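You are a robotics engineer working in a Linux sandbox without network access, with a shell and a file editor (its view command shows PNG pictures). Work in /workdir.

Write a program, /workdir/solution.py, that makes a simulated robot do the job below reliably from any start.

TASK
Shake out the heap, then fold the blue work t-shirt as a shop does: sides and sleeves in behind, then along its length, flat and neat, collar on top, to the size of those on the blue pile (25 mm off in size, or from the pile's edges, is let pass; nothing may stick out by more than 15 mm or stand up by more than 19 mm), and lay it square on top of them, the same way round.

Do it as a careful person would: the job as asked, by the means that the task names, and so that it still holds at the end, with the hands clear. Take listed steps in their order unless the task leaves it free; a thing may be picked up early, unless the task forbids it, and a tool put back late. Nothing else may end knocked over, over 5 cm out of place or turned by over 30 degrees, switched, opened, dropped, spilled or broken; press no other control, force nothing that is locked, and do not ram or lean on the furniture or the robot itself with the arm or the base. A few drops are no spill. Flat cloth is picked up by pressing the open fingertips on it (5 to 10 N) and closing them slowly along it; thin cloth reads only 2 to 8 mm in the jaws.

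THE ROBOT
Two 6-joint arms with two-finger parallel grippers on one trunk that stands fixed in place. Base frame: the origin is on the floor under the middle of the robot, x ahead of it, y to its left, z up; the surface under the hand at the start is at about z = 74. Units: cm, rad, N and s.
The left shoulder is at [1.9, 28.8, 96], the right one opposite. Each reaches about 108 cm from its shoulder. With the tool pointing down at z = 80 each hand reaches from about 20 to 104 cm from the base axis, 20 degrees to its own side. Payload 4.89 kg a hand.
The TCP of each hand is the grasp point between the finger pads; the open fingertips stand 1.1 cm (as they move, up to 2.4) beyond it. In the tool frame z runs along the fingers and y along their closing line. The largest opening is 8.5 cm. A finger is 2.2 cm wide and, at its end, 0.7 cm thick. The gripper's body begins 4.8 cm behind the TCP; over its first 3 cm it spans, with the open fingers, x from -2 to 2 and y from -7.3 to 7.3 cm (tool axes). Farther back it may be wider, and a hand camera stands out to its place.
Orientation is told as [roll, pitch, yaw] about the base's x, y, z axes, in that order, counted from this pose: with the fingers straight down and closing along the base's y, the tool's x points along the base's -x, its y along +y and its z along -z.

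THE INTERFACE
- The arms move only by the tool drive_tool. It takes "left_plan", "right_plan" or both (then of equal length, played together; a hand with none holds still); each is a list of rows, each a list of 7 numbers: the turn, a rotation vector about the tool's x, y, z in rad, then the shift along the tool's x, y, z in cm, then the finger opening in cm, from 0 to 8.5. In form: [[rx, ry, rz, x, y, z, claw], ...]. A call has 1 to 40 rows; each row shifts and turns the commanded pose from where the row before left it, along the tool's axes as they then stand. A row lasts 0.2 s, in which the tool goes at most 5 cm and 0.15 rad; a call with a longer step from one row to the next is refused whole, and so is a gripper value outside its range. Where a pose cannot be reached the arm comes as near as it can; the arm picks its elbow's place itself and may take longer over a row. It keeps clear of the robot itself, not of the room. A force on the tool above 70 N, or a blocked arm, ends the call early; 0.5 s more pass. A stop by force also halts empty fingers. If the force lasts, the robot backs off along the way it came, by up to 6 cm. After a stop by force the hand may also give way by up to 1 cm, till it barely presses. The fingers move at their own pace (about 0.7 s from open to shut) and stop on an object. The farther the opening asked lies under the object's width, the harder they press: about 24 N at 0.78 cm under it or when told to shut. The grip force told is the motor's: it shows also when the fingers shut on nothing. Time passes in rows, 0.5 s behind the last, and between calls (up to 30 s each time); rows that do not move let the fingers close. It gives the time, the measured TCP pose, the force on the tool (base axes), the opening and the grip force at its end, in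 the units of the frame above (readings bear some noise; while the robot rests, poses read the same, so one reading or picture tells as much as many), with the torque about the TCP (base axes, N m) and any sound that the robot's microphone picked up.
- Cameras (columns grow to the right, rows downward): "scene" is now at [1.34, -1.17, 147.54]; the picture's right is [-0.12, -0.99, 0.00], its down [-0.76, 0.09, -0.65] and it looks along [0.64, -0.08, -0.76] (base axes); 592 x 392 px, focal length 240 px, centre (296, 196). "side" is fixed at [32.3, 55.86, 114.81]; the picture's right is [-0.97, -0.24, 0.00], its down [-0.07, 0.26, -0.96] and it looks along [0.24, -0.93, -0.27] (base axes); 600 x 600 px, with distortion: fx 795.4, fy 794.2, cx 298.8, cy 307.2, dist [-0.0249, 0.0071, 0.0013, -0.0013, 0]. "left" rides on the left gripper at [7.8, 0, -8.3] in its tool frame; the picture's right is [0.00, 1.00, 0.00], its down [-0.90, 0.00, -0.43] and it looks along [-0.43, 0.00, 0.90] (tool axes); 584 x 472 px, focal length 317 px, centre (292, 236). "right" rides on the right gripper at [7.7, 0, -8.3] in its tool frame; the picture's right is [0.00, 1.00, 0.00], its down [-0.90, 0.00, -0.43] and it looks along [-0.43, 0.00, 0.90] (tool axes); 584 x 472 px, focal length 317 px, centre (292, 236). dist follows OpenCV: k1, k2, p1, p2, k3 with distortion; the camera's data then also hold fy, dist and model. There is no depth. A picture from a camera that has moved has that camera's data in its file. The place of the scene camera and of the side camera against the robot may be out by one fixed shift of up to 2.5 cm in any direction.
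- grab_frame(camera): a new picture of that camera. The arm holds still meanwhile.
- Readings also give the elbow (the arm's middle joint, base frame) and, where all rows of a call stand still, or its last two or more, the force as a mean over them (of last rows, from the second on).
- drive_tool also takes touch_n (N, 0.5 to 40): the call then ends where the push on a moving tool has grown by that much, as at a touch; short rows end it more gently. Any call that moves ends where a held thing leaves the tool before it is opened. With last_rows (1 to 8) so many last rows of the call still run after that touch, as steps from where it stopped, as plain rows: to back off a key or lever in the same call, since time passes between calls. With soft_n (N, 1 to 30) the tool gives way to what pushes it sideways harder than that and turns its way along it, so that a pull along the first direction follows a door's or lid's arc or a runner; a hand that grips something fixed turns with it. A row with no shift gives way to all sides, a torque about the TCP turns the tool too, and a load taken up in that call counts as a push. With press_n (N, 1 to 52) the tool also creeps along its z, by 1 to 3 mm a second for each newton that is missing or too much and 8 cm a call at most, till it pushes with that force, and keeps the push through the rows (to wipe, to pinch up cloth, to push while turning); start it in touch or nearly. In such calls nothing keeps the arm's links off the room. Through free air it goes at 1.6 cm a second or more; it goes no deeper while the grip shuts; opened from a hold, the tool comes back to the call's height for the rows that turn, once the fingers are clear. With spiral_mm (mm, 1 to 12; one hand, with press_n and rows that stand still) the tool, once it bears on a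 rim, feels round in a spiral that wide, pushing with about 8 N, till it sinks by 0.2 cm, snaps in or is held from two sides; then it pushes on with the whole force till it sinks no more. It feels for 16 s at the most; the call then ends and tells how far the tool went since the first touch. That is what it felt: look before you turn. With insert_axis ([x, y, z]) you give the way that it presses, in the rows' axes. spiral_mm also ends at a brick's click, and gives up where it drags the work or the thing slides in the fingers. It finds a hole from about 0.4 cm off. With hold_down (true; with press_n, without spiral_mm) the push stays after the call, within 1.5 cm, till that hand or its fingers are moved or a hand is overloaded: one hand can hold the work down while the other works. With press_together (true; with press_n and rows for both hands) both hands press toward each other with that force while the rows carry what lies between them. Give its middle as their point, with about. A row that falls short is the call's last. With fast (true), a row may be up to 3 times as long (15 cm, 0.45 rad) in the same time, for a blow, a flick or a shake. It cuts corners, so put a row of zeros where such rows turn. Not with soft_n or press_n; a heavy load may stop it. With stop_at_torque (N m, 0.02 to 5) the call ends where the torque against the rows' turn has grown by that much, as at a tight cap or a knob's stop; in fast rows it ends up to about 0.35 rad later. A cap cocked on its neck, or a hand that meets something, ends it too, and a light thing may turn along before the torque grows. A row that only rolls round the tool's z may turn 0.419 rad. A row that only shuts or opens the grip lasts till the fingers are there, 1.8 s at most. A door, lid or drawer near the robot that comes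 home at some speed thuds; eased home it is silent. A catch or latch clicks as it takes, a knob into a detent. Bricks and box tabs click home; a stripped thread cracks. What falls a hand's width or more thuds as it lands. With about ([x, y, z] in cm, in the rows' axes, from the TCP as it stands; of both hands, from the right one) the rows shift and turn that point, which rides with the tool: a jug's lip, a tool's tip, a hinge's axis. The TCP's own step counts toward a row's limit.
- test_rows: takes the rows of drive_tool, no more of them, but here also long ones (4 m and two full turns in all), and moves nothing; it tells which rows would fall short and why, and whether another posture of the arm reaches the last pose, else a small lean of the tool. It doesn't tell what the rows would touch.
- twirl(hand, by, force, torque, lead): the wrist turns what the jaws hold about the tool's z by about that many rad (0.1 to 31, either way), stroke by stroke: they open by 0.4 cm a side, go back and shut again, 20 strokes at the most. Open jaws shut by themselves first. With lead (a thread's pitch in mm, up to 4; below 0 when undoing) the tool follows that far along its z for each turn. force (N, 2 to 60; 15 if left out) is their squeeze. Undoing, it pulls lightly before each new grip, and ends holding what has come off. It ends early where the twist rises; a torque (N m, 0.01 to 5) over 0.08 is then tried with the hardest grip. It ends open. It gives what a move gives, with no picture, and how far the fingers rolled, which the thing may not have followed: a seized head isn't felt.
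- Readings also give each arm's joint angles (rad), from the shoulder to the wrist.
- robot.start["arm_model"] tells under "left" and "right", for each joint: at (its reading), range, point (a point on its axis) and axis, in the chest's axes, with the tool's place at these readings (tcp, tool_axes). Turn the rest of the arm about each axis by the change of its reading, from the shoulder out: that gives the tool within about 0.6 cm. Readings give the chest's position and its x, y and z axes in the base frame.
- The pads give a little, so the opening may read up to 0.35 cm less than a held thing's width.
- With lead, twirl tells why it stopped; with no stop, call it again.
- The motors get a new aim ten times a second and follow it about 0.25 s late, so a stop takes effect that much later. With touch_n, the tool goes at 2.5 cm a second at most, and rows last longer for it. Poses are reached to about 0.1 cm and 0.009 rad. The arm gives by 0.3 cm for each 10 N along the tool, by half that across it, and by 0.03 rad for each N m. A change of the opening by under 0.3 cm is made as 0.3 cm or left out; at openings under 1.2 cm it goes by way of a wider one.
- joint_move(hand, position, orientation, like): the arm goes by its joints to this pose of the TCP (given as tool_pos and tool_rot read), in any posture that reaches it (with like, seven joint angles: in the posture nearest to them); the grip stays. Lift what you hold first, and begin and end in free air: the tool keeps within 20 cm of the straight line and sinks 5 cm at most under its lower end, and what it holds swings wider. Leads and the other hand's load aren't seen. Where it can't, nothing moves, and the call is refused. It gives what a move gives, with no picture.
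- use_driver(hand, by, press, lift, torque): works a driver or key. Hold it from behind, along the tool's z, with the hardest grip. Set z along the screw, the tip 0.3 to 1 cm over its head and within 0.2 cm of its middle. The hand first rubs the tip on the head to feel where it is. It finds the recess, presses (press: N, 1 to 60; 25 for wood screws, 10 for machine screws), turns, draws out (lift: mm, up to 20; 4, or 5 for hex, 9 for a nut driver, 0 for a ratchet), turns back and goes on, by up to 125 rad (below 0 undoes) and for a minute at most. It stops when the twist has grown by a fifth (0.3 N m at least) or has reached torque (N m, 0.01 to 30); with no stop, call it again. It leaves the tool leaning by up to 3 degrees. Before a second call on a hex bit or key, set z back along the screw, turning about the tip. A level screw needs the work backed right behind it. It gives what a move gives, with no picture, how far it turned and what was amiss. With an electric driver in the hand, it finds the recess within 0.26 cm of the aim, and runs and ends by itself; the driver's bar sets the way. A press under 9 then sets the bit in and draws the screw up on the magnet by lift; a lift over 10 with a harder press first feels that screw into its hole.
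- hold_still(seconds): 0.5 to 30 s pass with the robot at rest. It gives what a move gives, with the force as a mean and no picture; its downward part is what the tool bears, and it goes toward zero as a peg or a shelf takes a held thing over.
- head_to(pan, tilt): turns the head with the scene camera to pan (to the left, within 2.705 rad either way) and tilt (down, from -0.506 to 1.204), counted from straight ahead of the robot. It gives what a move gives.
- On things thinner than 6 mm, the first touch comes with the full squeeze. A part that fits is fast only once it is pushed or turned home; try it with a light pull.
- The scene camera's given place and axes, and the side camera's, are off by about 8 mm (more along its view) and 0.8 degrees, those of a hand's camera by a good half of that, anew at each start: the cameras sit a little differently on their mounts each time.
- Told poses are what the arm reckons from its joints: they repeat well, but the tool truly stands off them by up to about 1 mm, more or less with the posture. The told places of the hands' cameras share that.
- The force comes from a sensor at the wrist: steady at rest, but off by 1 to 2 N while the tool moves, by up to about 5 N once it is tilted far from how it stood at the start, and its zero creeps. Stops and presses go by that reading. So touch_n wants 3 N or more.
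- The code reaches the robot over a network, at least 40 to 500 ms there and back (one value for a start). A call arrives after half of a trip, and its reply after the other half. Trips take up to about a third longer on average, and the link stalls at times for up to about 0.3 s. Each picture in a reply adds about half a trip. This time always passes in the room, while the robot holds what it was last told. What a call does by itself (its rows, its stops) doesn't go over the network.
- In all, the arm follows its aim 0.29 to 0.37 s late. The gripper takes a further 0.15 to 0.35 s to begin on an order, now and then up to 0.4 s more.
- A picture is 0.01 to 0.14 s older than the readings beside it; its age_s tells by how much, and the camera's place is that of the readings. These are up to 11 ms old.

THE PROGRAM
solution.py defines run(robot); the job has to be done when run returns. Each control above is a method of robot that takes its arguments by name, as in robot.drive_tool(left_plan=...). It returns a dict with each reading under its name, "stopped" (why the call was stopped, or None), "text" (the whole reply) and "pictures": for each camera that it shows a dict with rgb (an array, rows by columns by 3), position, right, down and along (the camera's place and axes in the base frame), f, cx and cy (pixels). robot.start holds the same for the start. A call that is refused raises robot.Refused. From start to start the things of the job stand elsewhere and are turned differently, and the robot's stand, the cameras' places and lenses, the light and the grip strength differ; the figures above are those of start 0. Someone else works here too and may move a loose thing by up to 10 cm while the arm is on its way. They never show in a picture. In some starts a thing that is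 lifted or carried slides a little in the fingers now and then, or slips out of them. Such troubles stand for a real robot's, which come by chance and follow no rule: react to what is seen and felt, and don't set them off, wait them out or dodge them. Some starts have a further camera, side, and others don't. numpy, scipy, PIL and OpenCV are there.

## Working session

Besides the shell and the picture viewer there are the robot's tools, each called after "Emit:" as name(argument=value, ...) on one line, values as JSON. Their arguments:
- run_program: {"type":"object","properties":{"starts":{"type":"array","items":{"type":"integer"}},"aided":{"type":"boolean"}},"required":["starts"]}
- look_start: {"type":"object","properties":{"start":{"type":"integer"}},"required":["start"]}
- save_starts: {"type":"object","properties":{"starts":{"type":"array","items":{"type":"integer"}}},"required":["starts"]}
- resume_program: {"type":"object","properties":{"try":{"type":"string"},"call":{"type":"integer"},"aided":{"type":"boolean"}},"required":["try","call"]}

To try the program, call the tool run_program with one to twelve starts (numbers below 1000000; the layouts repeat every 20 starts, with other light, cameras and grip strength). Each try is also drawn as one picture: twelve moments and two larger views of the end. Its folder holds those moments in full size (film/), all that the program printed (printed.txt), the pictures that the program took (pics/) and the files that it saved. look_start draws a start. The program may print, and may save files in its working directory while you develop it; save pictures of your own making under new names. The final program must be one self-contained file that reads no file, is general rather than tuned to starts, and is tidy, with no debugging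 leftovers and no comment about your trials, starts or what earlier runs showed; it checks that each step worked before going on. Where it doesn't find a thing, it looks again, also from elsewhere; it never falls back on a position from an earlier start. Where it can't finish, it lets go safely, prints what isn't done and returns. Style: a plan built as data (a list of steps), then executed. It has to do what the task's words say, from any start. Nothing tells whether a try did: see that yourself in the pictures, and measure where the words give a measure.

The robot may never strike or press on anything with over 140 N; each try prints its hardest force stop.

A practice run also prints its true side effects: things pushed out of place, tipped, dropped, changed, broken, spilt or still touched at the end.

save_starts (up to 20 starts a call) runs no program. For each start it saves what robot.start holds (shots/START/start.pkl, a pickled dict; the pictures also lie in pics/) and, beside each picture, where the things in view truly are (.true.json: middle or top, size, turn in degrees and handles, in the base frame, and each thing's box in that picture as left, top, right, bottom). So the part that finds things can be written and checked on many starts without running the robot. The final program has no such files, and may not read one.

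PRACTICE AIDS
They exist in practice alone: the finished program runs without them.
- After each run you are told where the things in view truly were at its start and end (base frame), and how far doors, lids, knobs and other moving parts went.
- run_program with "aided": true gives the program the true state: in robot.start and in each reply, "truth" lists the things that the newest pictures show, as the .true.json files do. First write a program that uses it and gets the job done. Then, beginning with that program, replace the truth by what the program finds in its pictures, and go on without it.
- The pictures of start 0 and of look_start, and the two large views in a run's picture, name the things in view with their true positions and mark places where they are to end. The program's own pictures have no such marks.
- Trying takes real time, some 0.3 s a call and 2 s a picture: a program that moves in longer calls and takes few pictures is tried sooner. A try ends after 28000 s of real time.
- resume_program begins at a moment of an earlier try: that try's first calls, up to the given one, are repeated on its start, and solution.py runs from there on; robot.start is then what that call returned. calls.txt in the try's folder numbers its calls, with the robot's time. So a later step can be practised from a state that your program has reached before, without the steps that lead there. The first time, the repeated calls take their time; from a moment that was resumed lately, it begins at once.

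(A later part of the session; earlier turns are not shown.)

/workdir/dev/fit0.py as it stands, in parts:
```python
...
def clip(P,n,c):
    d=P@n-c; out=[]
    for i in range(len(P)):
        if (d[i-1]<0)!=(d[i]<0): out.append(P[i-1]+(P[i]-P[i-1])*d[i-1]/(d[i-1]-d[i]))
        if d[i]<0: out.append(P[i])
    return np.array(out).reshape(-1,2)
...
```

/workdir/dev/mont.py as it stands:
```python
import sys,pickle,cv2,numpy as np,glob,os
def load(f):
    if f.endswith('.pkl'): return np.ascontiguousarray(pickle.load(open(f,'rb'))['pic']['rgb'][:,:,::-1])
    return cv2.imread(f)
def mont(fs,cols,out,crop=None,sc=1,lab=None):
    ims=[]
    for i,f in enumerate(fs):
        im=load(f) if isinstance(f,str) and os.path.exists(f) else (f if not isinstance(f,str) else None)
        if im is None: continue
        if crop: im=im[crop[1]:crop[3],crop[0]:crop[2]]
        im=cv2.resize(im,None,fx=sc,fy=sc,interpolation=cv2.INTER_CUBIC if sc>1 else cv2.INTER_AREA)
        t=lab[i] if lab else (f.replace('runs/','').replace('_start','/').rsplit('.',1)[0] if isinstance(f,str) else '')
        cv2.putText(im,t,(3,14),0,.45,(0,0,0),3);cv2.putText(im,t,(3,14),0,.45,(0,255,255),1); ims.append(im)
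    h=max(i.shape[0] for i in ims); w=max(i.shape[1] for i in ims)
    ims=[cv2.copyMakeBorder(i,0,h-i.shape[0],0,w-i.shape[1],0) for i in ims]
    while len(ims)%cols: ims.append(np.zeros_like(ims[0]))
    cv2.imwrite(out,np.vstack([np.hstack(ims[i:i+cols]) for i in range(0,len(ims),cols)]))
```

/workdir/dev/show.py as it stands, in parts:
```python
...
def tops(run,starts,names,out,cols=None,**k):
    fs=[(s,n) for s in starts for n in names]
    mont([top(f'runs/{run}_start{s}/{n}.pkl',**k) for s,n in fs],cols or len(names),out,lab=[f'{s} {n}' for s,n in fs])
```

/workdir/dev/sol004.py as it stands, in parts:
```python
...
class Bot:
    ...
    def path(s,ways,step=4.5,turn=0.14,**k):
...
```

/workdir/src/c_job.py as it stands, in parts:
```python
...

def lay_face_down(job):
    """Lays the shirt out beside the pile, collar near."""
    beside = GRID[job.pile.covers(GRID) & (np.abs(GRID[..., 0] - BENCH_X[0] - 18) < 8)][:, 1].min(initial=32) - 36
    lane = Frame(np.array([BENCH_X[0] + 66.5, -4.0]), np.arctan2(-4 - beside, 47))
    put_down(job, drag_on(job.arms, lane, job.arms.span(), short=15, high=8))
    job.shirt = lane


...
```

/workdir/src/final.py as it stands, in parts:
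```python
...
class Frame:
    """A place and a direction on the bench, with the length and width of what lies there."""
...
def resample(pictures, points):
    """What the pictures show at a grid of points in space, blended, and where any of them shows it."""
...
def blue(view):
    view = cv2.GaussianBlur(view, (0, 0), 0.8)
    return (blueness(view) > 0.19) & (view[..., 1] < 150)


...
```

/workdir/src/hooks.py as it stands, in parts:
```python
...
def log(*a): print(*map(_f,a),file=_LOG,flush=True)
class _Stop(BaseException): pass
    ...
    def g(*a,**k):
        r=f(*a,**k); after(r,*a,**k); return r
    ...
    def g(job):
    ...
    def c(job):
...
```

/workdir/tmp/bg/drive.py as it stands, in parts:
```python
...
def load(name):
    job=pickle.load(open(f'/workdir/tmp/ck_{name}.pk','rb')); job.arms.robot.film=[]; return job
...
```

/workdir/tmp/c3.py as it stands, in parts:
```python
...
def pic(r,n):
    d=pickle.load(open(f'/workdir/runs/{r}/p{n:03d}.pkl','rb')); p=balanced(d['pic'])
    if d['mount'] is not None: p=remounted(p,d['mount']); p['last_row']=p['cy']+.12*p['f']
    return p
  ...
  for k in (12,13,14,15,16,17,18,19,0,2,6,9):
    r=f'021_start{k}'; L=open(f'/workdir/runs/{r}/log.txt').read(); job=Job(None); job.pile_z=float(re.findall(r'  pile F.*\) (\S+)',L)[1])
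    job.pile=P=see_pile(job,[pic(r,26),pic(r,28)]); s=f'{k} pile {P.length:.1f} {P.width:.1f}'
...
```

View /workdir/tmp/a.png

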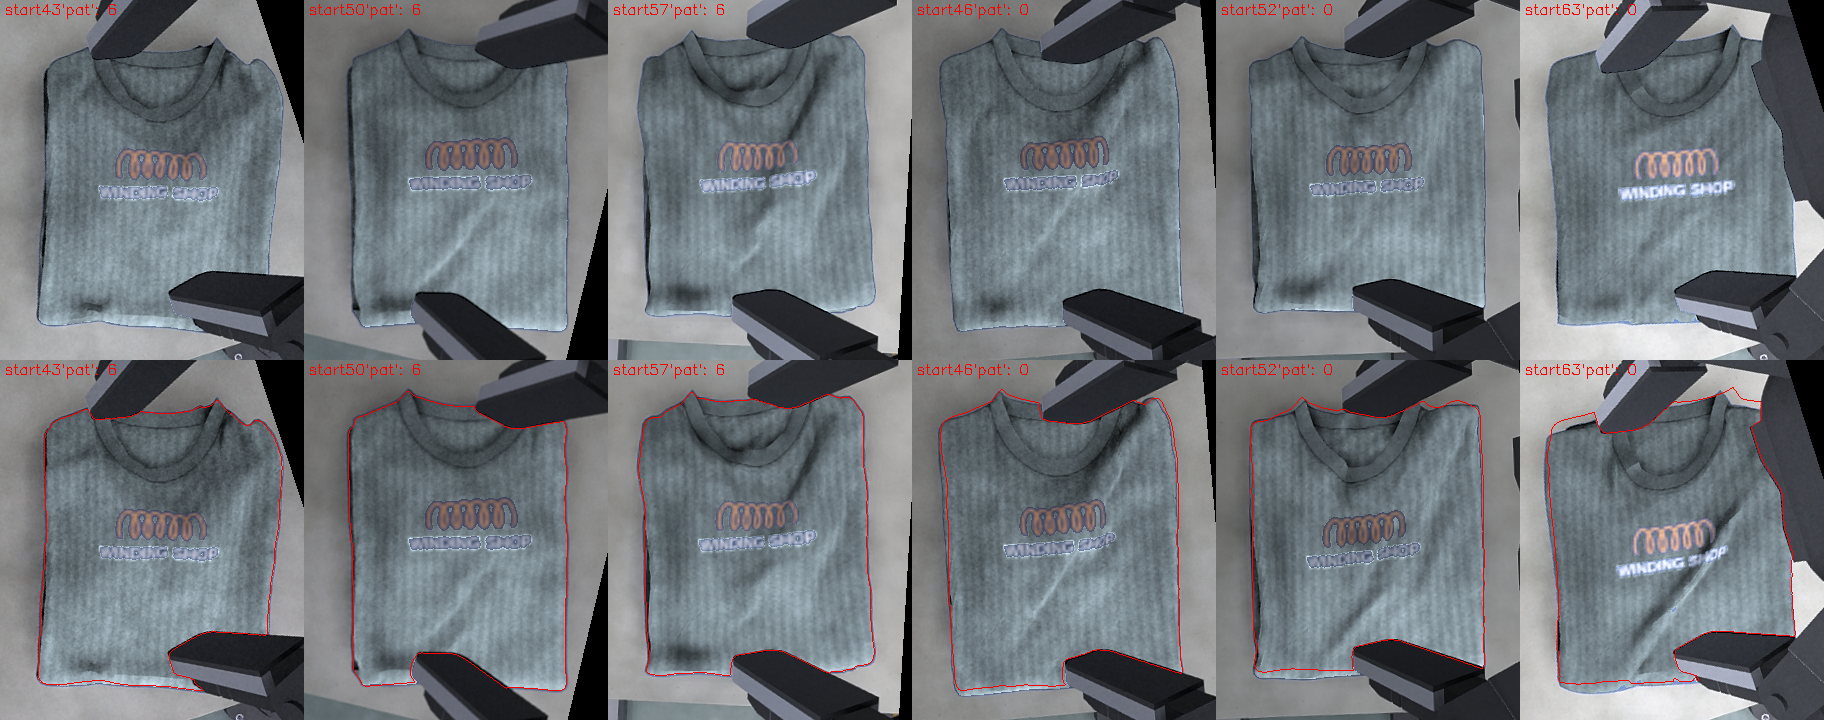

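```bash
cd /workdir; cat tmp/stage.py; for k in 49 50 57; do sed -n '/STEP fold_right/,/STEP fold_length/p' runs/023_start$k/log.txt | cut -c1-200; done; python tmp/stage.py 023 "[49,50,57,46]" fold_left 2 "dict(k=8,y=(-48,16))"; cp tmp/a.png tmp/b.png; python tmp/stage.py 023 "[49,50,57,46]" fold_right 2 "dict(k=8,y=(-48,16))"
```

```text
import sys,glob,re,os; sys.path.insert(0,'/workdir/dev')
from zoom import *
from mont import *
def stage(r,tag,k=5,x=(28,108),y=(-48,28),z=74.6,which=0):
    fs=sorted(glob.glob(f'/workdir/runs/{r}/v*_{tag}.pkl'))
    if len(fs)<=max(which,0): return np.zeros((int((x[1]-x[0])*k),int((y[1]-y[0])*k),3),'u1')
    n=int(fs[which].split('/')[-1][1:4]); im=zoom(r,(n-2,n),x=x,y=y,z=z,k=k); cv2.putText(im,f'{r[9:]} {tag} {n}',(40,14),0,.5,(0,0,255),1); return im
if __name__=='__main__':
    b=sys.argv[1]; ks=eval(sys.argv[2]); tags=sys.argv[3].split(','); kw=eval(sys.argv[5]) if len(sys.argv)>5 else {}
    mont([stage(f'{b}_start{k}',t,**kw) for k in ks for t in tags],int(sys.argv[4]),'/workdir/tmp/a.png')
STEP fold_right F(35.2,-13.8,7.8deg,68.7x0.0)
#114 t=242.5 dt=2.2 n=6 r=3 |[37.7,45.7,131.8] w=4.05 F=[0,0,0] |[38.0,-38.0,132.0] w=4.0 F=[0,0,1] 
  scene mount [-7.9,-11.3,-16.2,-2.9,-2.4,10.0]
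  pinch (left) (([54.6,-37.7],0.14))
#116 t=246.0 dt=3.5 n=12 r=20 |[54.6,-37.2,76.9] w=3.56 F=[-1,0,5] |[38.1,-38.0,132.0] w=4.0 F=[0,0,0] 
#117 t=253.1 dt=7.1 n=8 r=220 |[54.7,-37.2,77.0] w=0.55 F=[-2,0,8] |[38.0,-38.0,132.0] w=4.0 F=[0,0,0] 
#118 t=255.8 dt=2.7 n=9 r=94 |[53.9,-32.6,79.3] w=0.29 F=[0,0,-1] |[84.8,-41.0,95.7] w=4.0 F=[0,0,1] 
  pinch (right) (([104.8,-24.9],0.14))
#119 t=257.8 dt=2.0 n=6 r=60 |[53.9,-32.6,79.3] w=0.29 F=[1,0,-1] |[104.4,-25.0,77.4] w=3.48 F=[0,1,0] 
#120 t=261.1 dt=3.3 n=8 r=114 |[53.9,-32.6,79.3] w=0.29 F=[1,0,-1] |[105.0,-24.8,76.8] w=0.4 F=[0,1,8] 
#121 t=263.4 dt=2.3 n=7 r=67 |[51.2,-12.8,78.6] w=0.29 F=[1,0,0] |[101.8,-12.1,77.4] w=0.4 F=[0,1,2] 
  crease 1 [13.5,13.9] (13.3,13.3,13.5,13.5,13.6,13.7,13.8,13.9,14.0,14.0,13.9,13.8,13.6,13.6,13.3) other (22.8,22.8,22.7,22.5,22.5)
#122 pic scene [78.9,[[102.7,-2.1,76.2],[102.4,-11.9,74.7],[48.3,-16.5,75.6],[48.3,-10.6,75.7]],[37.8,-13.1,74.2],0.5]
  crease -1 [12.2,12.5] (11.3,11.4,11.6,12.0,12.2,12.2,12.3,12.4,12.3,12.3,12.6,12.5,12.2,21.3,9.6) other (13.0,12.9,12.7,12.5,12.2)
#123 t=268.8 dt=5.4 n=14 r=52 |[38.1,46.1,131.8] w=4.0 F=[0,0,0] |[38.2,-38.3,132.1] w=4.0 F=[0,1,0] 
#124 t=270.7 dt=1.9 n=6 r=3 |[58.1,-8.9,116.0] w=8.47 F=[2,1,0] |[38.0,-38.1,131.9] w=4.0 F=[0,0,1] 
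#125 pic left [79.9,[[102.8,-3.3,76.1],[102.7,-12.1,75.7],[48.4,-16.4,75.8],[48.4,-10.5,75.7]],[37.8,-13.0,74.2],0.5]
#126 t=273.1 dt=2.4 n=2 r=3 |[62.9,-8.9,120.1] w=8.47 F=[-2,0,0] |[38.0,-37.8,132.0] w=4.0 F=[0,0,0] 
  neck (F(35.5,-13.2,6.3deg,0.0x0.0),0.16)
  collar (F(35.5,-12.7,6.3deg,68.8x25.9),0.16) ((12.6,12.3),(12.6,12.4),(12.8,12.7),(12.9,13.0),(13.0,13.0),(13.2,13.1),(13.1,13.1),(13.0,13.1),(12.6,12.8),(12.4,12.4),(11.7,12.4))
STEP fold_length F(35.5,-12.7,6.3deg,68.8x25.9)
STEP fold_right F(36.1,-15.9,12.5deg,67.7x0.0)
#117 t=272.8 dt=2.4 n=6 r=4 |[38.1,46.0,132.0] w=4.05 F=[1,0,0] |[38.0,-38.0,132.0] w=3.96 F=[0,0,0] 
  scene mount [-14.5,-3.8,-4.3,-8.9,-2.0,11.5]
  pinch (left) (([56.4,-38.2],0.22))
#119 t=276.3 dt=3.5 n=12 r=19 |[55.9,-37.7,76.9] w=3.57 F=[1,0,8] |[38.0,-38.0,132.0] w=3.96 F=[0,0,0] 
#120 t=283.5 dt=7.2 n=8 r=245 |[56.0,-37.7,77.0] w=0.63 F=[1,2,8] |[38.0,-38.0,132.0] w=3.96 F=[0,1,0] 
#121 t=287.1 dt=3.6 n=9 r=71 |[55.2,-33.4,79.3] w=0.45 F=[-1,2,1] |[86.9,-39.3,96.0] w=3.96 F=[0,0,0] 
  pinch (right) (([105.7,-22.1],0.22))
#122 t=290.2 dt=3.1 n=6 r=52 |[55.3,-33.4,79.3] w=0.45 F=[-1,2,2] |[104.9,-22.2,77.0] w=3.48 F=[1,0,1] 
#123 t=297.4 dt=7.2 n=8 r=116 |[55.2,-33.4,79.3] w=0.45 F=[0,2,1] |[105.4,-22.1,76.8] w=0.45 F=[0,1,9] 
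#124 t=299.9 dt=2.5 n=7 r=57 |[51.1,-13.9,78.6] w=0.45 F=[0,2,2] |[101.2,-8.3,77.4] w=0.45 F=[0,0,1] 
  crease 1 [13.2,13.0] (13.1,13.1,13.2,13.2,13.2,13.3,13.4,13.3,13.4,13.4,13.2,12.9,12.5,12.6,12.6) other (23.6,23.7,23.6,23.4,23.3)
#125 pic scene [78.9,[[101.4,1.8,75.0],[103.1,-9.1,75.1],[46.6,-16.6,75.6],[51.9,-14.4,76.4]],[38.6,-15.5,74.2],0.49]
  crease -1 [11.3,12.6] (11.0,11.1,11.2,11.3,11.4,11.4,11.9,12.1,12.2,12.4,12.6,12.8,19.0,7.9,9.9) other (12.9,12.4,12.1,11.8,11.1)
#126 t=304.7 dt=4.8 n=14 r=53 |[38.1,46.0,131.8] w=4.05 F=[1,0,1] |[38.2,-38.0,132.0] w=4.05 F=[0,0,0] 
#127 t=306.8 dt=2.1 n=6 r=2 |[58.2,-8.7,115.7] w=8.49 F=[1,0,1] |[38.0,-38.1,132.1] w=4.05 F=[0,0,-1] 
#128 pic left [79.4,[[101.4,1.7,75.0],[103.5,-9.3,75.4],[46.8,-16.7,75.5],[52.3,-13.7,76.6]],[38.6,-15.5,74.2],0.49]
#129 t=308.4 dt=1.6 n=2 r=2 |[62.8,-8.9,120.2] w=8.49 F=[1,0,1] |[37.9,-37.9,132.1] w=4.05 F=[0,0,0] 
  neck (F(36.5,-16.0,10.5deg,0.0x0.0),0.14)
  collar (F(36.2,-14.3,10.5deg,68.1x25.6),0.14) ((11.2,12.6),(11.5,12.5),(11.9,12.6),(12.2,12.5),(12.6,12.6),(12.9,12.8),(13.1,12.9),(12.9,13.0),(12.7,12.8),(12.2,12.7),(12.1,12.2))
STEP fold_length F(36.2,-14.3,10.5deg,68.1x25.6)
STEP fold_right F(33.8,-7.9,5.2deg,67.2x0.0)
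#124 t=268.0 dt=2.5 n=6 r=3 |[37.9,45.9,132.0] w=4.03 F=[0,0,1] |[38.0,-37.9,131.9] w=4.0 F=[0,0,0] 
  scene mount [6.2,-10.0,-10.0,-4.8,6.9,-7.6]
  pinch (left) (([52.0,-32.2],0.09))
#126 t=271.4 dt=3.4 n=12 r=25 |[51.9,-31.5,76.6] w=3.6 F=[0,1,11] |[38.0,-37.9,132.0] w=4.0 F=[0,0,0] 
#127 t=278.6 dt=7.2 n=8 r=247 |[52.0,-31.5,76.8] w=0.65 F=[0,2,7] |[38.0,-37.9,132.0] w=4.0 F=[0,0,0] 
#128 t=282.1 dt=3.5 n=9 r=99 |[51.5,-27.6,79.3] w=0.36 F=[2,-2,1] |[81.2,-37.6,96.1] w=4.0 F=[0,0,0] 
  pinch (right) (([101.9,-21.6],0.09))
#129 t=285.0 dt=2.9 n=6 r=65 |[51.5,-27.6,79.3] w=0.36 F=[2,-2,1] |[101.7,-21.6,77.3] w=3.53 F=[1,0,1] 
#130 t=292.2 dt=7.2 n=8 r=146 |[51.5,-27.5,79.3] w=0.36 F=[2,-2,0] |[102.3,-21.5,76.8] w=0.4 F=[0,1,8] 
#131 t=294.5 dt=2.3 n=7 r=40 |[49.9,-7.9,78.8] w=0.36 F=[2,-2,1] |[99.8,-9.9,77.5] w=0.4 F=[1,0,1] 
  crease 1 [13.5,13.8] (13.3,13.5,13.5,13.5,13.5,13.5,13.6,13.6,13.7,13.9,13.8,13.7,13.5,12.9,12.6) other (23.0,22.8,22.6,22.4,22.2)
#132 pic scene [79.2,[[101.2,2.4,76.8],[101.7,-9.6,74.9],[46.3,-10.4,75.6],[46.5,-5.2,75.6]],[36.2,-7.5,74.2],0.52]
  crease -1 [13.6,13.2] (13.5,13.6,13.7,13.6,13.6,13.6,13.8,13.8,13.7,13.6,13.4,13.0,12.8,12.6,9.0) other (13.3,13.3,13.2,12.9,12.7)
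#133 t=299.1 dt=4.6 n=13 r=41 |[38.0,45.8,132.0] w=3.96 F=[0,0,0] |[37.9,-38.0,131.9] w=4.0 F=[0,0,0] 
#134 t=301.1 dt=2.0 n=6 r=2 |[58.0,-8.7,115.6] w=8.51 F=[1,0,1] |[38.0,-38.1,132.0] w=4.0 F=[0,0,0] 
#135 pic left [79.5,[[101.2,2.4,76.8],[101.2,-8.8,76.5],[46.4,-10.5,75.7],[46.5,-5.1,75.6]],[36.2,-7.5,74.2],0.53]
#136 t=303.4 dt=2.3 n=2 r=2 |[62.9,-9.0,120.1] w=8.51 F=[0,-1,0] |[38.0,-37.9,132.0] w=4.0 F=[0,0,0] 
  neck (F(34.4,-7.6,5.2deg,0.0x0.0),0.28)
  collar (F(34.4,-8.1,5.2deg,68.3x27.8),0.28) ((13.4,13.7),(13.7,13.8),(13.7,13.8),(13.8,13.8),(13.8,14.1),(13.9,14.1),(13.9,14.0),(13.9,13.8),(13.6,13.3),(13.1,13.1),(12.5,12.6))
STEP fold_length F(34.4,-8.1,5.2deg,68.3x27.8)
```

View /workdir/tmp/a.png

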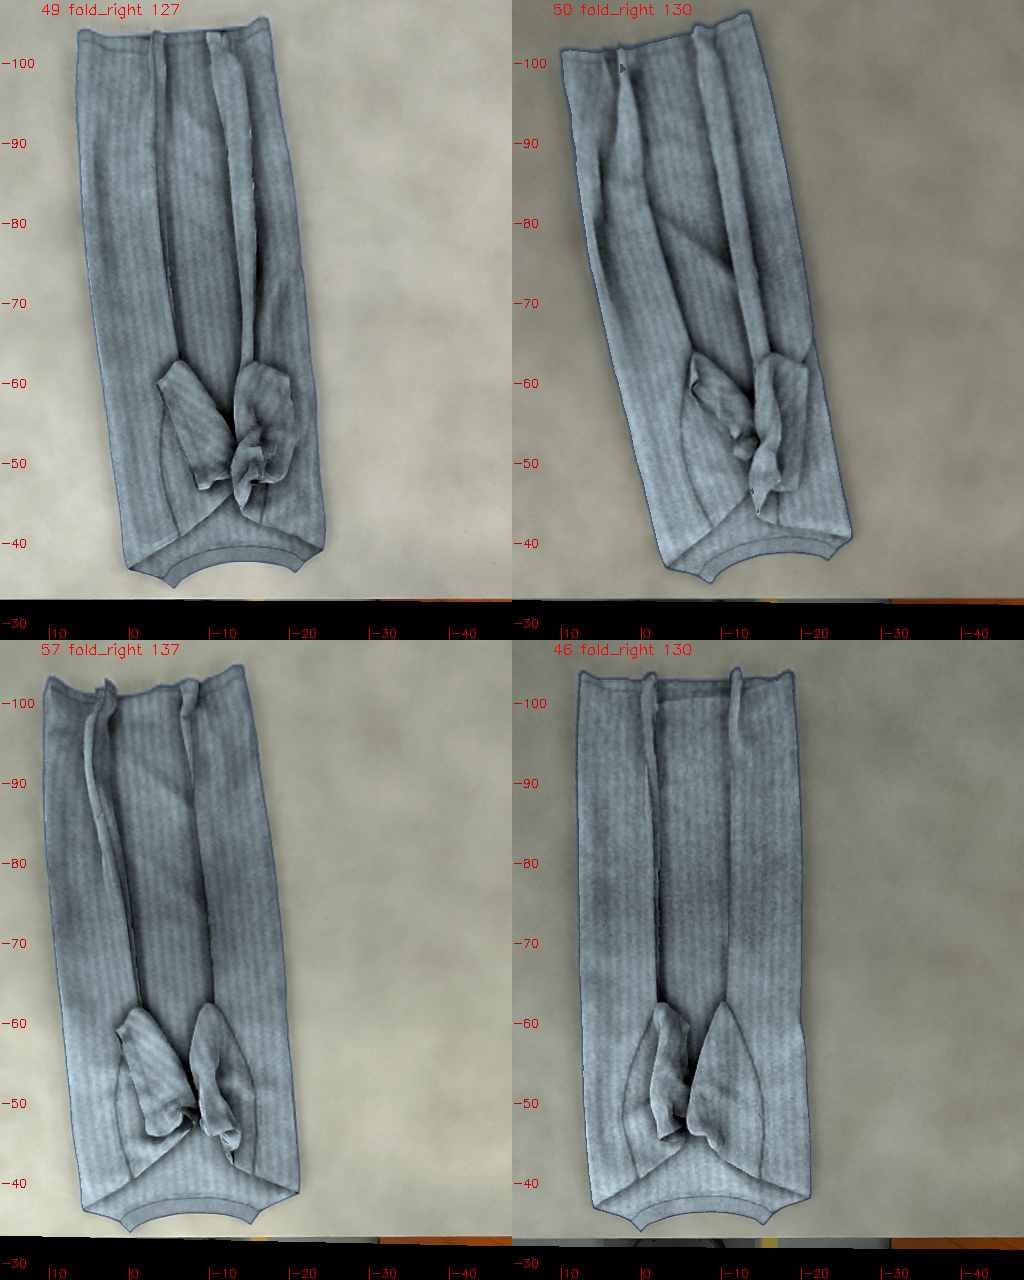

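```bash
cd /workdir; cat > tmp/sl.py <<'E'
import sys,glob,os,re; sys.path.insert(0,'/workdir/tmp'); sys.path.insert(0,'/workdir/dev')
from c3 import *
def view(r,tag,F,k=8,ac=(-35,35),al=(-2,33)):
    fs=sorted(glob.glob(f'/workdir/runs/{r}/v*_{tag}.pkl')); A,C=np.meshgrid(np.arange(al[1],al[0],-1/k),np.arange(ac[1],ac[0],-1/k),indexing='ij')
    if not fs: return np.zeros(A.shape+(3,),'u1')
    n=int(fs[-1].split('/')[-1][1:4]); v,ok=resample([pic(r,n-2),pic(r,n)],np.dstack([F.origin+np.dstack([A,C])@F.axes,A*0+74.8])); b=blue(v); g=v.mean(2); m=np.median(g[b])
    im=np.where(b[...,None],np.clip(128+(g-m)/m*128*2,0,255)[...,None]*[1,.95,.85],v[...,::-1]).clip(0,255).astype('u1').copy(); cv2.putText(im,r[4:],(4,14),0,.5,(0,0,255),1); return im
def row(r):
    L=open(f'/workdir/runs/{r}/log.txt').read(); P=list(map(float,re.findall(r'STEP fold_left F\((\S+?),(\S+?),(\S+?)deg',L)[-1])); F=Frame(np.array(P[:2]),np.radians(P[2]))
    return np.hstack([view(r,'lay_face_down',F),view(r,'fold_left',F,ac=(-35,17)),view(r,'fold_right',F,ac=(-17,17))])
if __name__=='__main__': mont([row(r) for r in sys.argv[1:]],1,'/workdir/tmp/a.png')
E
python tmp/sl.py 023_start{43,46,49,50,51,52}; cp tmp/a.png tmp/b.png; python tmp/sl.py 023_start{55,57,59,63,79}
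```

```text
(no output)
```

View /workdir/tmp/b.png

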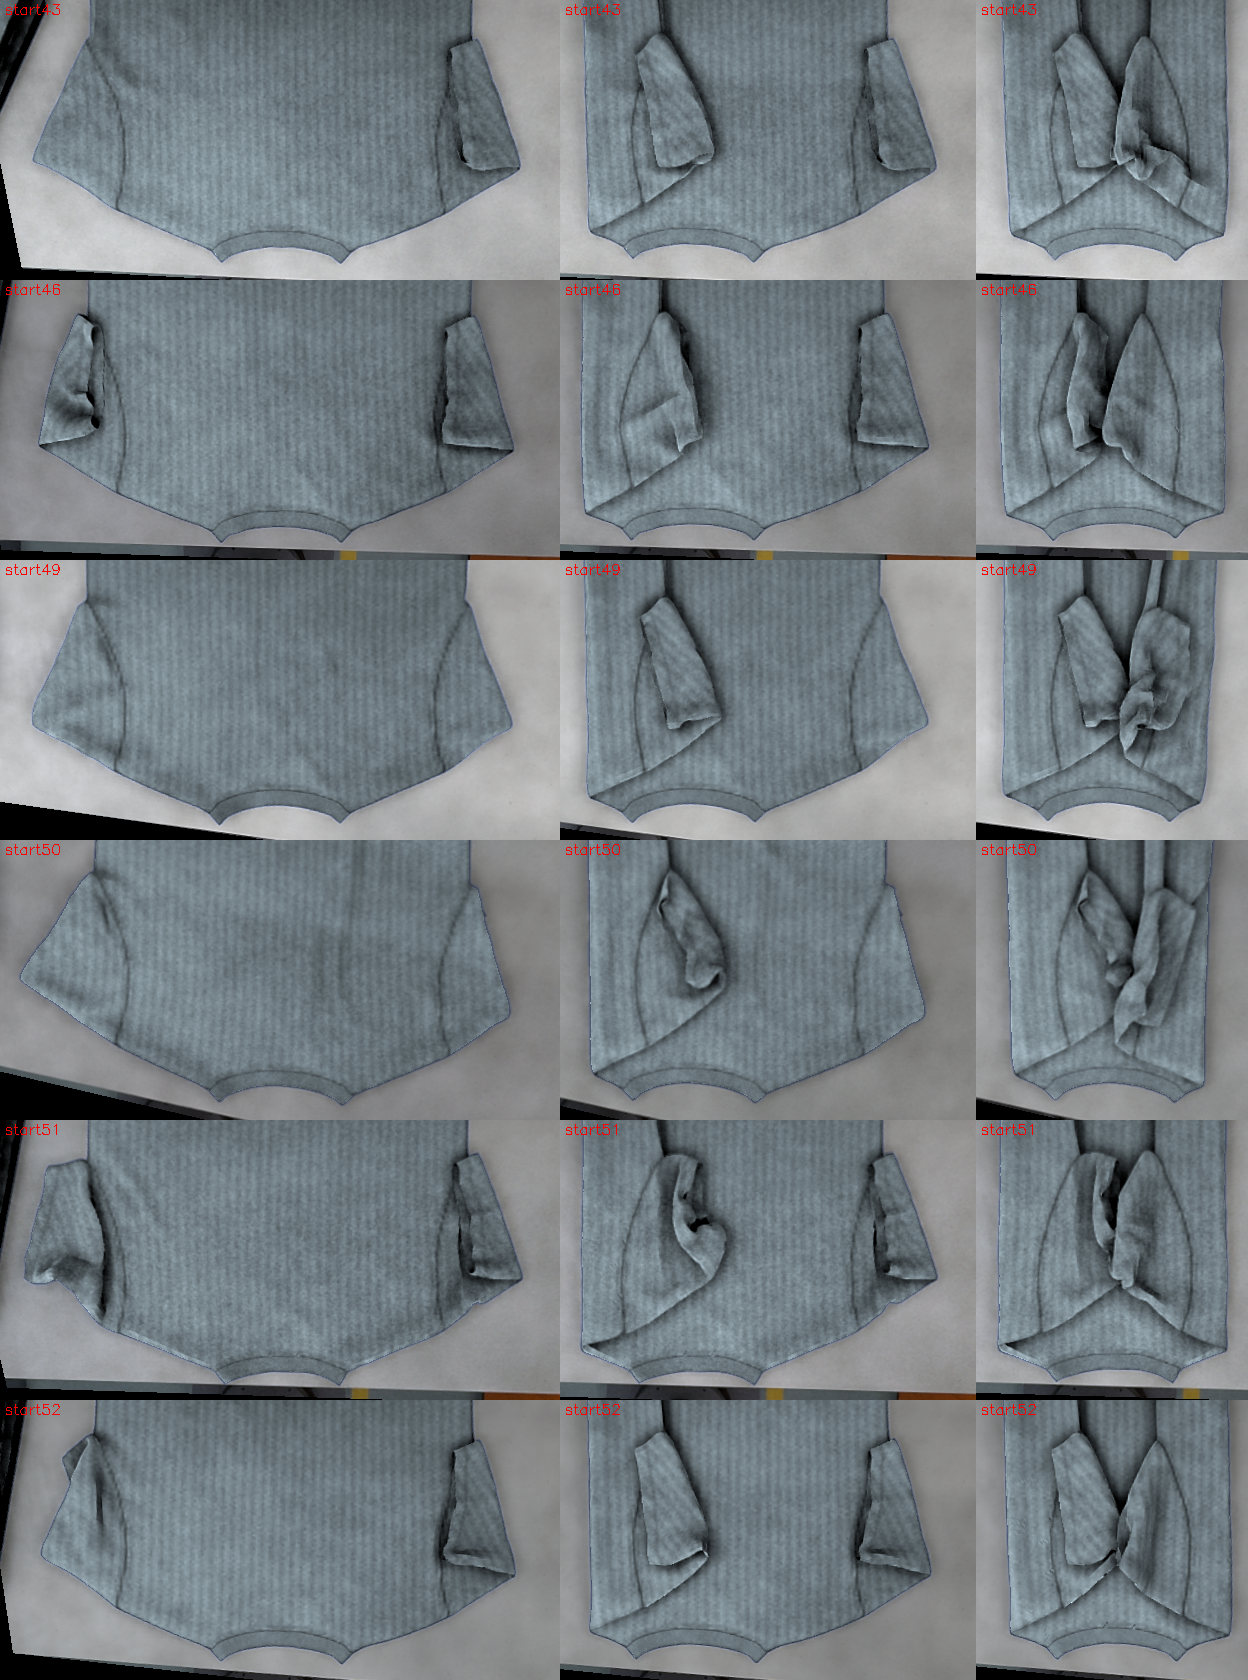

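View /workdir/tmp/a.png

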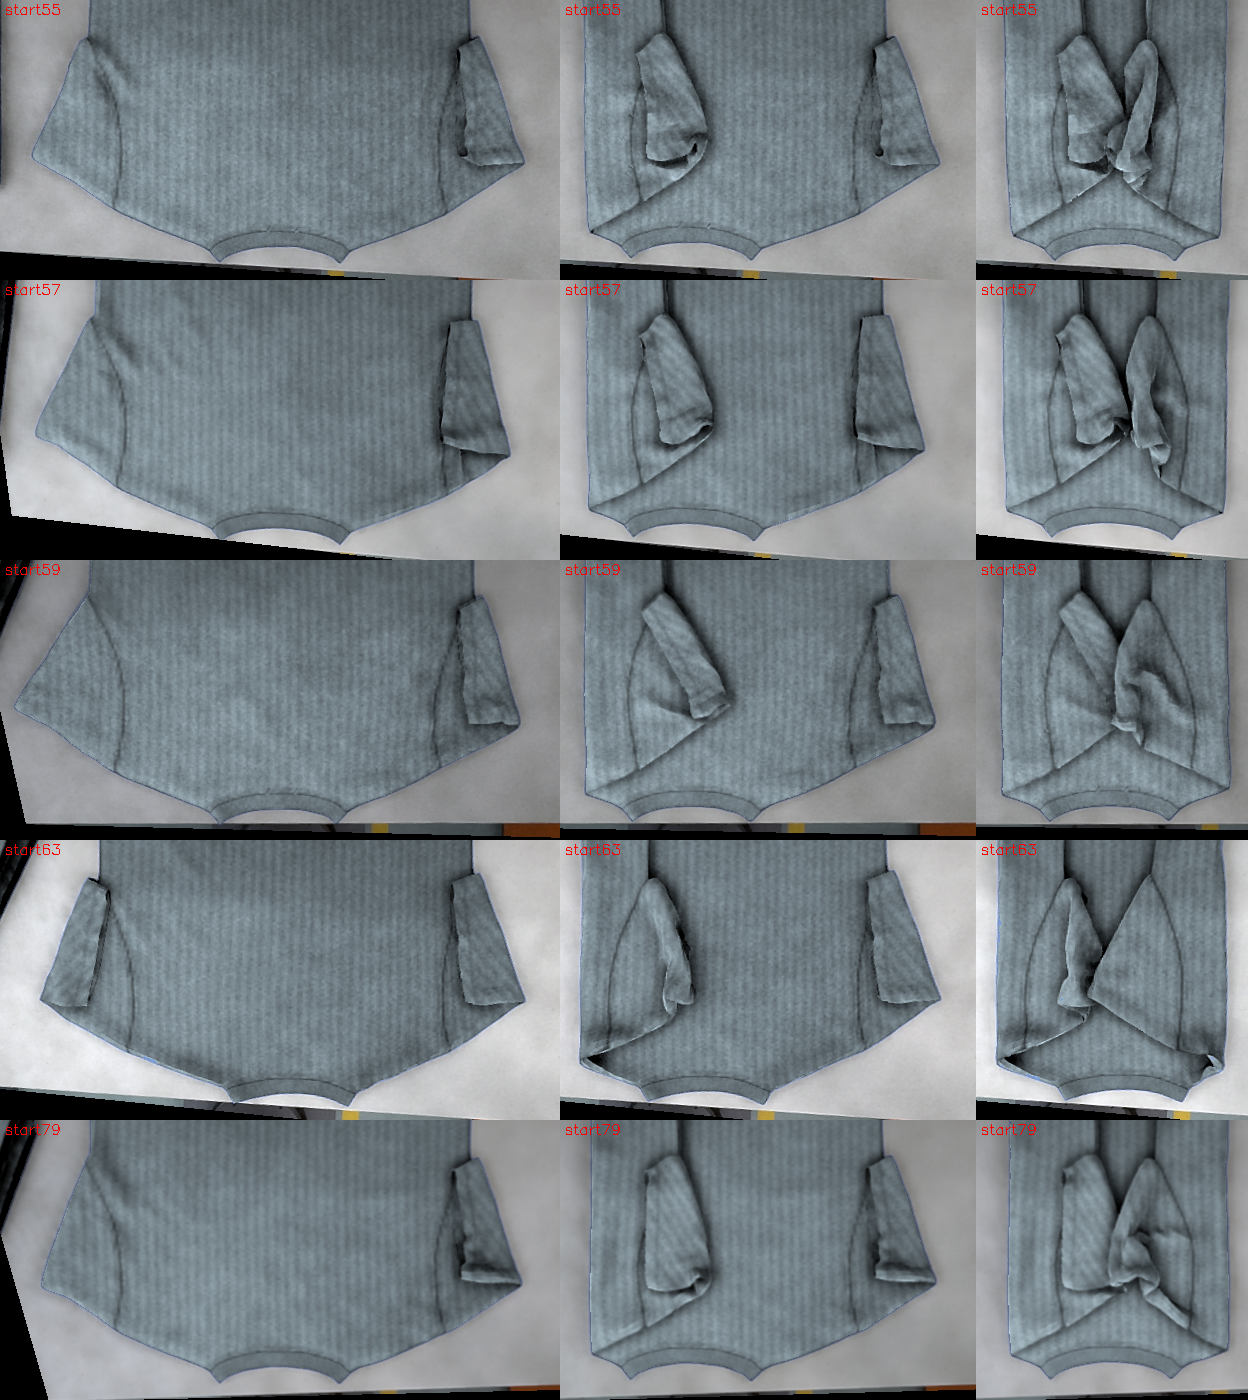

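```bash
cd /workdir; python - <<'E'
import pickle,json
d=pickle.load(open('runs/023_start57/p158.pkl','rb'))
for t in d['truth']: print(json.dumps(t)[:900])
E
grep -h "pic left" runs/023_start{46,63,57,52}/log.txt | cut -c1-130 | awk 'NR%1==0' | tail -45
```

```text
{"name": "blue work t-shirt", "centre": [56.3, 43.2, 79.4], "corners": [[75.0, 31.7, 79.1], [71.3, 58.2, 78.3], [40.3, 56.1, 80.5], [42.7, 27.3, 78.9]], "top_z": 82.1, "own_corners": [[67.2, 49.3, 79.5], [68.8, 40.0, 78.9], [55.8, 37.3, 80.4], [57.8, 48.4, 79.4]], "lies_open": 0.29, "neck": [75.1, 44.9, 78.1]}
{"name": "folded work t-shirt", "centre": [57.4, 42.8, 76.9], "size": [28.6, 37.2, 2.0], "yaw": -88.0, "tilt": 0, "foot_top_z": [76.0, 77.9]}
{"name": "folded work t-shirt", "centre": [58.0, 42.1, 74.9], "size": [28.6, 37.2, 2.0], "yaw": -91.0, "tilt": 0, "foot_top_z": [73.6, 76.2]}
#3 pic left [88.1,[[69.2,-10.9,74.2],[66.0,-9.0,74.1],[69.0,-2.7,77.0],[69.0,-4.0,74.4]],[53.6,-4.5,81.9],0.12]
#43 pic left [110.3,[[59.8,-33.8,98.5],[57.9,-25.8,74.1],[46.5,0.5,74.4],[57.9,-26.3,74.5]],[46.0,-13.3,76.4],0.16]
#61 pic left [76.5,[[92.1,-45.1,75.0],[70.4,-9.6,74.2],[89.7,34.6,75.1],[50.7,-21.1,75.0]],[61.0,14.7,74.2],0.66]
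#73 pic left [77.1,[[45.6,-30.8,74.4],[51.7,15.9,75.8],[99.4,24.3,77.1],[96.5,-42.4,75.9]],[82.6,-8.9,74.6],0.75]
#85 pic left [79.6,[[84.9,2.1,74.6],[42.2,2.2,75.8],[32.8,-8.3,72.9],[77.2,-39.8,74.2]],[52.1,-22.4,74.1],0.48]
#97 pic left [76.6,[[103.2,18.0,74.4],[103.3,-26.9,75.7],[47.1,-29.5,75.8],[46.9,17.9,76.6]],[35.9,-7.2,74.2],0.93]
#111 pic left [78.6,[[102.9,-0.5,75.6],[104.1,-25.3,75.9],[47.3,-29.4,75.8],[47.8,-6.3,75.4]],[36.2,-6.8,74.2],0.72]
#128 pic left [78.7,[[103.0,-0.9,75.5],[102.7,-11.0,75.9],[48.0,-5.7,75.8],[47.8,-5.9,75.1]],[36.4,-7.4,74.2],0.54]
#136 pic left [78.2,[[89.8,-1.3,75.0],[90.0,-10.3,74.4],[82.5,-6.9,74.6],[79.9,-2.8,75.9]],[99.7,-7.5,74.2],0.3]
#151 pic left [82.6,[[67.4,48.5,78.7],[67.1,38.8,78.3],[60.2,43.1,78.4],[57.6,47.3,79.6]],[75.8,41.4,78.1],0.31]
#167 pic left [82.1,[[67.1,48.5,78.7],[67.1,38.9,78.3],[60.2,43.1,78.4],[57.3,47.2,79.6]],[75.6,41.8,78.1],0.31]
#3 pic left [87.1,[[69.1,-6.2,74.9],[58.8,-9.7,74.1],[68.2,3.2,74.8],[67.2,-13.9,74.1]],[49.0,-4.0,74.4],0.12]
#43 pic left [111.5,[[51.7,8.7,74.5],[45.2,-11.6,75.5],[60.1,-30.9,111.0],[39.7,-1.4,74.9]],[60.7,-26.7,77.4],0.19]
#61 pic left [78.3,[[90.7,29.0,74.8],[76.6,-9.6,76.6],[75.4,-45.8,74.1],[53.4,-7.6,74.5]],[75.7,-37.9,74.7],0.46]
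#73 pic left [78.1,[[49.1,11.6,74.2],[42.6,-31.9,75.0],[89.1,-47.4,74.9],[103.4,15.1,75.6]],[100.9,-22.3,75.0],0.86]
#85 pic left [77.8,[[100.4,17.3,74.5],[103.1,-24.9,74.5],[45.6,-29.7,74.1],[43.1,15.4,75.4]],[34.8,-10.6,74.4],0.88]
#107 pic left [77.1,[[47.5,17.0,74.2],[34.0,-25.6,75.5],[73.3,-31.9,75.9],[103.0,9.1,75.6]],[104.6,-24.1,74.2],0.89]
#119 pic left [76.1,[[100.2,18.9,74.9],[104.0,-24.2,74.3],[47.8,-32.0,75.2],[44.2,19.7,76.1]],[34.8,-8.7,74.2],0.91]
#133 pic left [79.0,[[100.0,0.8,74.6],[104.2,-23.8,74.2],[48.0,-31.9,75.2],[46.3,-5.9,76.7]],[35.1,-8.5,74.2],0.73]
#149 pic left [78.0,[[100.2,0.3,74.7],[102.0,-9.7,75.4],[46.0,-5.4,75.5],[45.9,-3.8,76.1]],[35.4,-8.8,74.2],0.54]
#157 pic left [78.9,[[87.8,0.8,74.3],[90.6,-10.5,74.9],[85.1,-3.2,75.5],[77.1,1.6,75.1]],[98.2,-4.4,74.2],0.31]
#172 pic left [81.9,[[69.1,44.6,78.4],[67.0,31.6,78.8],[65.0,41.1,79.3],[59.3,49.2,79.0]],[76.1,36.1,78.1],0.31]
#188 pic left [81.9,[[69.0,44.7,78.5],[67.1,31.6,78.8],[64.9,41.2,79.3],[58.8,49.2,78.9]],[75.7,37.4,78.1],0.31]
#3 pic left [87.1,[[69.1,-6.2,74.9],[58.8,-9.7,74.1],[68.2,3.2,74.8],[67.2,-14.0,74.1]],[49.0,-4.0,74.4],0.12]
#43 pic left [111.4,[[50.7,10.1,74.2],[44.5,-11.5,75.7],[60.4,-31.2,110.5],[39.3,-1.0,74.7]],[61.9,-25.7,77.5],0.2]
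#61 pic left [78.2,[[90.5,28.7,74.2],[54.1,7.9,74.2],[71.7,-44.0,74.3],[56.3,-7.7,74.2]],[78.5,-37.5,74.7],0.56]
#73 pic left [78.4,[[100.8,15.2,74.2],[101.9,-26.1,75.1],[45.4,-25.9,75.2],[43.8,20.9,75.0]],[36.1,-6.3,74.3],0.86]
#95 pic left [77.4,[[46.3,15.7,74.2],[42.5,-32.2,74.8],[94.9,-44.6,74.1],[100.3,19.7,75.8]],[92.8,-16.0,74.7],0.85]
#107 pic left [76.6,[[100.1,19.6,76.6],[103.5,-25.4,74.3],[47.7,-29.0,75.7],[43.6,20.2,74.1]],[35.6,-7.7,74.2],0.9]
#121 pic left [77.6,[[100.9,2.9,77.0],[103.9,-23.6,74.3],[48.2,-28.7,75.7],[46.5,-5.1,75.6]],[36.1,-7.3,74.2],0.69]
#135 pic left [79.5,[[101.2,2.4,76.8],[101.2,-8.8,76.5],[46.4,-10.5,75.7],[46.5,-5.1,75.6]],[36.2,-7.5,74.2],0.53]
#143 pic left [78.3,[[90.8,1.9,76.0],[92.0,-7.8,75.9],[79.6,-9.3,76.7],[81.4,1.7,75.8]],[98.8,-1.6,74.2],0.28]
#158 pic left [82.1,[[67.2,49.3,79.5],[68.8,40.0,78.9],[55.8,37.3,80.4],[57.8,48.4,79.4]],[75.1,44.9,78.1],0.29]
#174 pic left [82.1,[[67.2,49.3,79.6],[68.8,40.0,78.9],[55.8,37.3,80.4],[57.8,48.4,79.4]],[75.1,44.9,78.1],0.29]
#3 pic left [87.1,[[48.9,-5.8,74.9],[59.2,-2.3,74.1],[49.8,-15.2,74.8],[50.8,1.9,74.1]],[69.0,-8.0,74.4],0.12]
#43 pic left [111.0,[[48.6,13.7,75.3],[56.0,-12.7,74.1],[56.2,-31.3,110.0],[61.6,1.2,74.8]],[59.8,-30.8,75.8],0.22]
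#61 pic left [76.8,[[89.0,38.1,75.1],[64.7,7.8,75.5],[92.2,-39.1,74.4],[48.6,14.8,74.9]],[59.3,-20.8,74.2],0.64]
#73 pic left [76.9,[[48.6,19.7,74.2],[47.3,-28.0,75.6],[97.2,-41.7,75.6],[99.3,26.8,75.4]],[87.0,-7.4,74.7],0.78]
#85 pic left [76.2,[[100.2,19.2,75.7],[105.0,-22.0,74.2],[49.6,-28.1,75.1],[45.2,19.8,74.1]],[36.7,-6.3,74.2],0.91]
#99 pic left [77.5,[[101.0,2.1,75.1],[105.1,-22.2,74.2],[49.7,-28.0,75.1],[46.9,-2.2,75.3]],[36.9,-6.1,74.2],0.73]
#116 pic left [78.9,[[101.0,2.0,75.0],[102.4,-4.5,75.6],[47.9,-6.5,76.0],[46.9,-2.5,75.1]],[37.1,-6.7,74.3],0.52]
#124 pic left [78.2,[[92.6,2.9,74.9],[95.5,-6.9,75.1],[86.7,-1.1,75.2],[81.8,5.1,75.5]],[98.5,0.9,74.2],0.29]
#139 pic left [82.1,[[69.9,47.0,78.8],[70.8,35.3,79.2],[63.4,42.9,79.2],[59.5,50.1,79.1]],[74.8,43.4,78.1],0.29]
#155 pic left [81.7,[[69.9,47.0,78.8],[70.8,35.3,79.2],[63.3,43.0,79.2],[59.1,50.0,78.9]],[74.3,43.9,78.1],0.29]
```

```bash
cd /workdir; cat > tmp/nw.py <<'E'
import re,glob
for R in sorted(glob.glob('/workdir/runs/02[23]_*')):
    L=open(R+'/log.txt').read(); s=R[-11:]
    for tag,nx,i in (('fold_left','fold_right',1),('fold_right','fold_length',0)):
        m=re.findall(f'STEP {tag}(.*?)(?:STEP|\Z)',L,re.S)
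        if not m: continue
        ws=[re.findall(r'w=(\S+)',l)[i] for l in m[-1].split('\n') if l.startswith('#') and 'w=' in l]
        ws=[w for w in ws if float(w)<1.5]; cr=re.findall(r'crease (\S+) (\[\S+\])',m[-1]); tops=re.findall(r'pic left \[(\S+?),',m[-1])
        s+=f"  | {ws[0]} {ws[1]} {ws[-1]} {[c[1] for c in cr if (c[0]=='1')==(i==1)][:1]} top {tops[-1:]}"
    print(s,re.findall(r'pic left \[(\S+?),',L)[-2:])
E
python tmp/nw.py 2>/dev/null; python tmp/sl.py $(ls runs | grep 022_ | head -6); cp tmp/a.png tmp/b.png; python tmp/sl.py $(ls runs | grep 022_ | tail -6)
```

```text
022_start21  | 0.4 0.36 0.36 ['[14.0,14.0]'] top ['77.7']  | 0.44 0.4 0.4 ['[14.6,14.1]'] top ['78.2'] ['78.2', '82.0']
022_start23  | 0.36 0.36 0.36 ['[14.4,14.5]'] top ['78.2']  | 0.45 0.39 0.39 ['[14.1,13.6]'] top ['79.2'] ['78.5', '82.0']
022_start24  | 0.4 0.36 0.36 ['[14.6,14.0]'] top ['78.0']  | 0.43 0.36 0.36 ['[13.1,13.5]'] top ['79.2'] ['78.6', '82.2']
022_start25  | 0.67 0.35 0.35 ['[14.8,14.2]'] top ['79.1']  | 0.51 0.45 0.45 ['[14.6,14.6]'] top ['78.8'] ['78.0', '81.9']
022_start27  | 0.34 0.34 0.34 ['[13.8,13.4]'] top ['77.2']  | 0.42 0.34 0.34 ['[15.1,14.6]'] top ['78.9'] ['78.6', '82.2']
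022_start28  | 0.44 0.39 0.39 ['[14.2,14.5]'] top ['77.6']  | 0.39 0.36 0.36 ['[15.1,15.0]'] top ['78.3'] ['78.1', '82.0']
022_start29  | 0.36 0.36 0.36 ['[18.2,14.6]'] top ['79.0']  | 0.48 0.4 0.4 ['[15.7,16.9]'] top ['79.3'] ['79.3', '79.7']
022_start30 ['82.3', '109.9']
022_start31  | 0.41 0.37 0.37 ['[13.9,15.2]'] top ['77.5']  | 0.44 0.41 0.41 ['[14.1,13.4]'] top ['78.9'] ['78.9', '78.3']
022_start36  | 0.41 0.31 0.31 ['[13.5,13.2]'] top ['77.1']  | 0.31 0.31 0.31 ['[14.6,13.9]'] top ['78.6'] ['78.7', '82.2']
022_start38  | 0.47 0.39 0.39 ['[14.3,14.5]'] top ['77.1']  | 0.43 0.39 0.39 ['[14.8,14.3]'] top ['78.7'] ['78.1', '82.6']
022_start39  | 0.4 0.4 0.4 ['[13.7,13.8]'] top ['77.6']  | 0.56 0.51 0.51 ['[14.7,14.6]'] top ['78.4'] ['78.3', '83.3']
023_start42 ['112.7', '78.5']
023_start43  | 0.39 0.36 0.36 ['[13.4,14.1]'] top ['78.2']  | 0.6 0.44 0.44 ['[13.6,13.0]'] top ['79.5'] ['82.5', '82.1']
023_start46  | 0.44 0.44 0.44 ['[13.6,13.5]'] top ['78.6']  | 0.44 0.4 0.4 ['[14.1,13.8]'] top ['78.7'] ['82.6', '82.1']
023_start49  | 0.44 0.4 0.4 ['[13.6,13.7]'] top ['76.7']  | 0.55 0.29 0.29 ['[12.2,12.5]'] top ['79.9'] ['78.8', '82.5']
023_start50  | 0.48 0.39 0.36 ['[13.1,11.8]'] top ['77.8']  | 0.63 0.45 0.45 ['[11.3,12.6]'] top ['79.4'] ['82.5', '82.1']
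023_start51  | 0.24 0.24 0.24 ['[14.1,13.5]'] top ['77.8']  | 0.44 0.4 0.4 ['[13.6,13.7]'] top ['79.2'] ['78.4', '81.9']
023_start52  | 0.61 0.3 0.3 ['[12.8,13.8]'] top ['77.5']  | 0.42 0.34 0.34 ['[13.9,13.8]'] top ['78.9'] ['82.1', '81.7']
023_start55  | 0.47 0.4 0.4 ['[13.4,14.1]'] top ['77.5']  | 0.4 0.4 0.4 ['[13.4,13.5]'] top ['79.2'] ['78.2', '82.2']
023_start57  | 0.43 0.4 0.4 ['[13.1,12.8]'] top ['77.6']  | 0.65 0.36 0.36 ['[13.6,13.2]'] top ['79.5'] ['82.1', '82.1']
023_start59  | 0.41 0.36 0.36 ['[13.3,13.4]'] top ['77.1']  | 0.41 0.36 0.36 ['[13.7,13.4]'] top ['79.1'] ['78.5', '82.2']
023_start63  | 0.47 0.44 0.44 ['[13.7,13.3]'] top ['79.0']  | 0.65 0.51 0.51 ['[14.3,13.5]'] top ['78.0'] ['81.9', '81.9']
023_start79  | 0.4 0.4 0.4 ['[12.5,12.7]'] top ['77.4']  | 0.43 0.4 0.4 ['[13.5,13.0]'] top ['79.2'] ['78.5', '81.9']Traceback (most recent call last):
  File "/workdir/tmp/sl.py", line 11, in <module>
    if __name__=='__main__': mont([row(r) for r in sys.argv[1:]],1,'/workdir/tmp/a.png')
                                   ~~~^^^
  File "/workdir/tmp/sl.py", line 9, in row
    L=open(f'/workdir/runs/{r}/log.txt').read(); P=list(map(float,re.findall(r'STEP fold_left F\((\S+?),(\S+?),(\S+?)deg',L)[-1])); F=Frame(np.array(P[:2]),np.radians(P[2]))
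                                                                  ~~~~~~~~~~~~~~~~~~~~~~~~~~~~~~~~~~~~~~~~~~~~~~~~~~~~~~~~~~^^^^
IndexError: list index out of range
```

```bash
cd /workdir; python tmp/sl.py 022_start{21,23,24,25,27,28}; cp tmp/a.png tmp/b.png; python tmp/sl.py 022_start{29,31,36,38,39}
```

```text
(no output)
```

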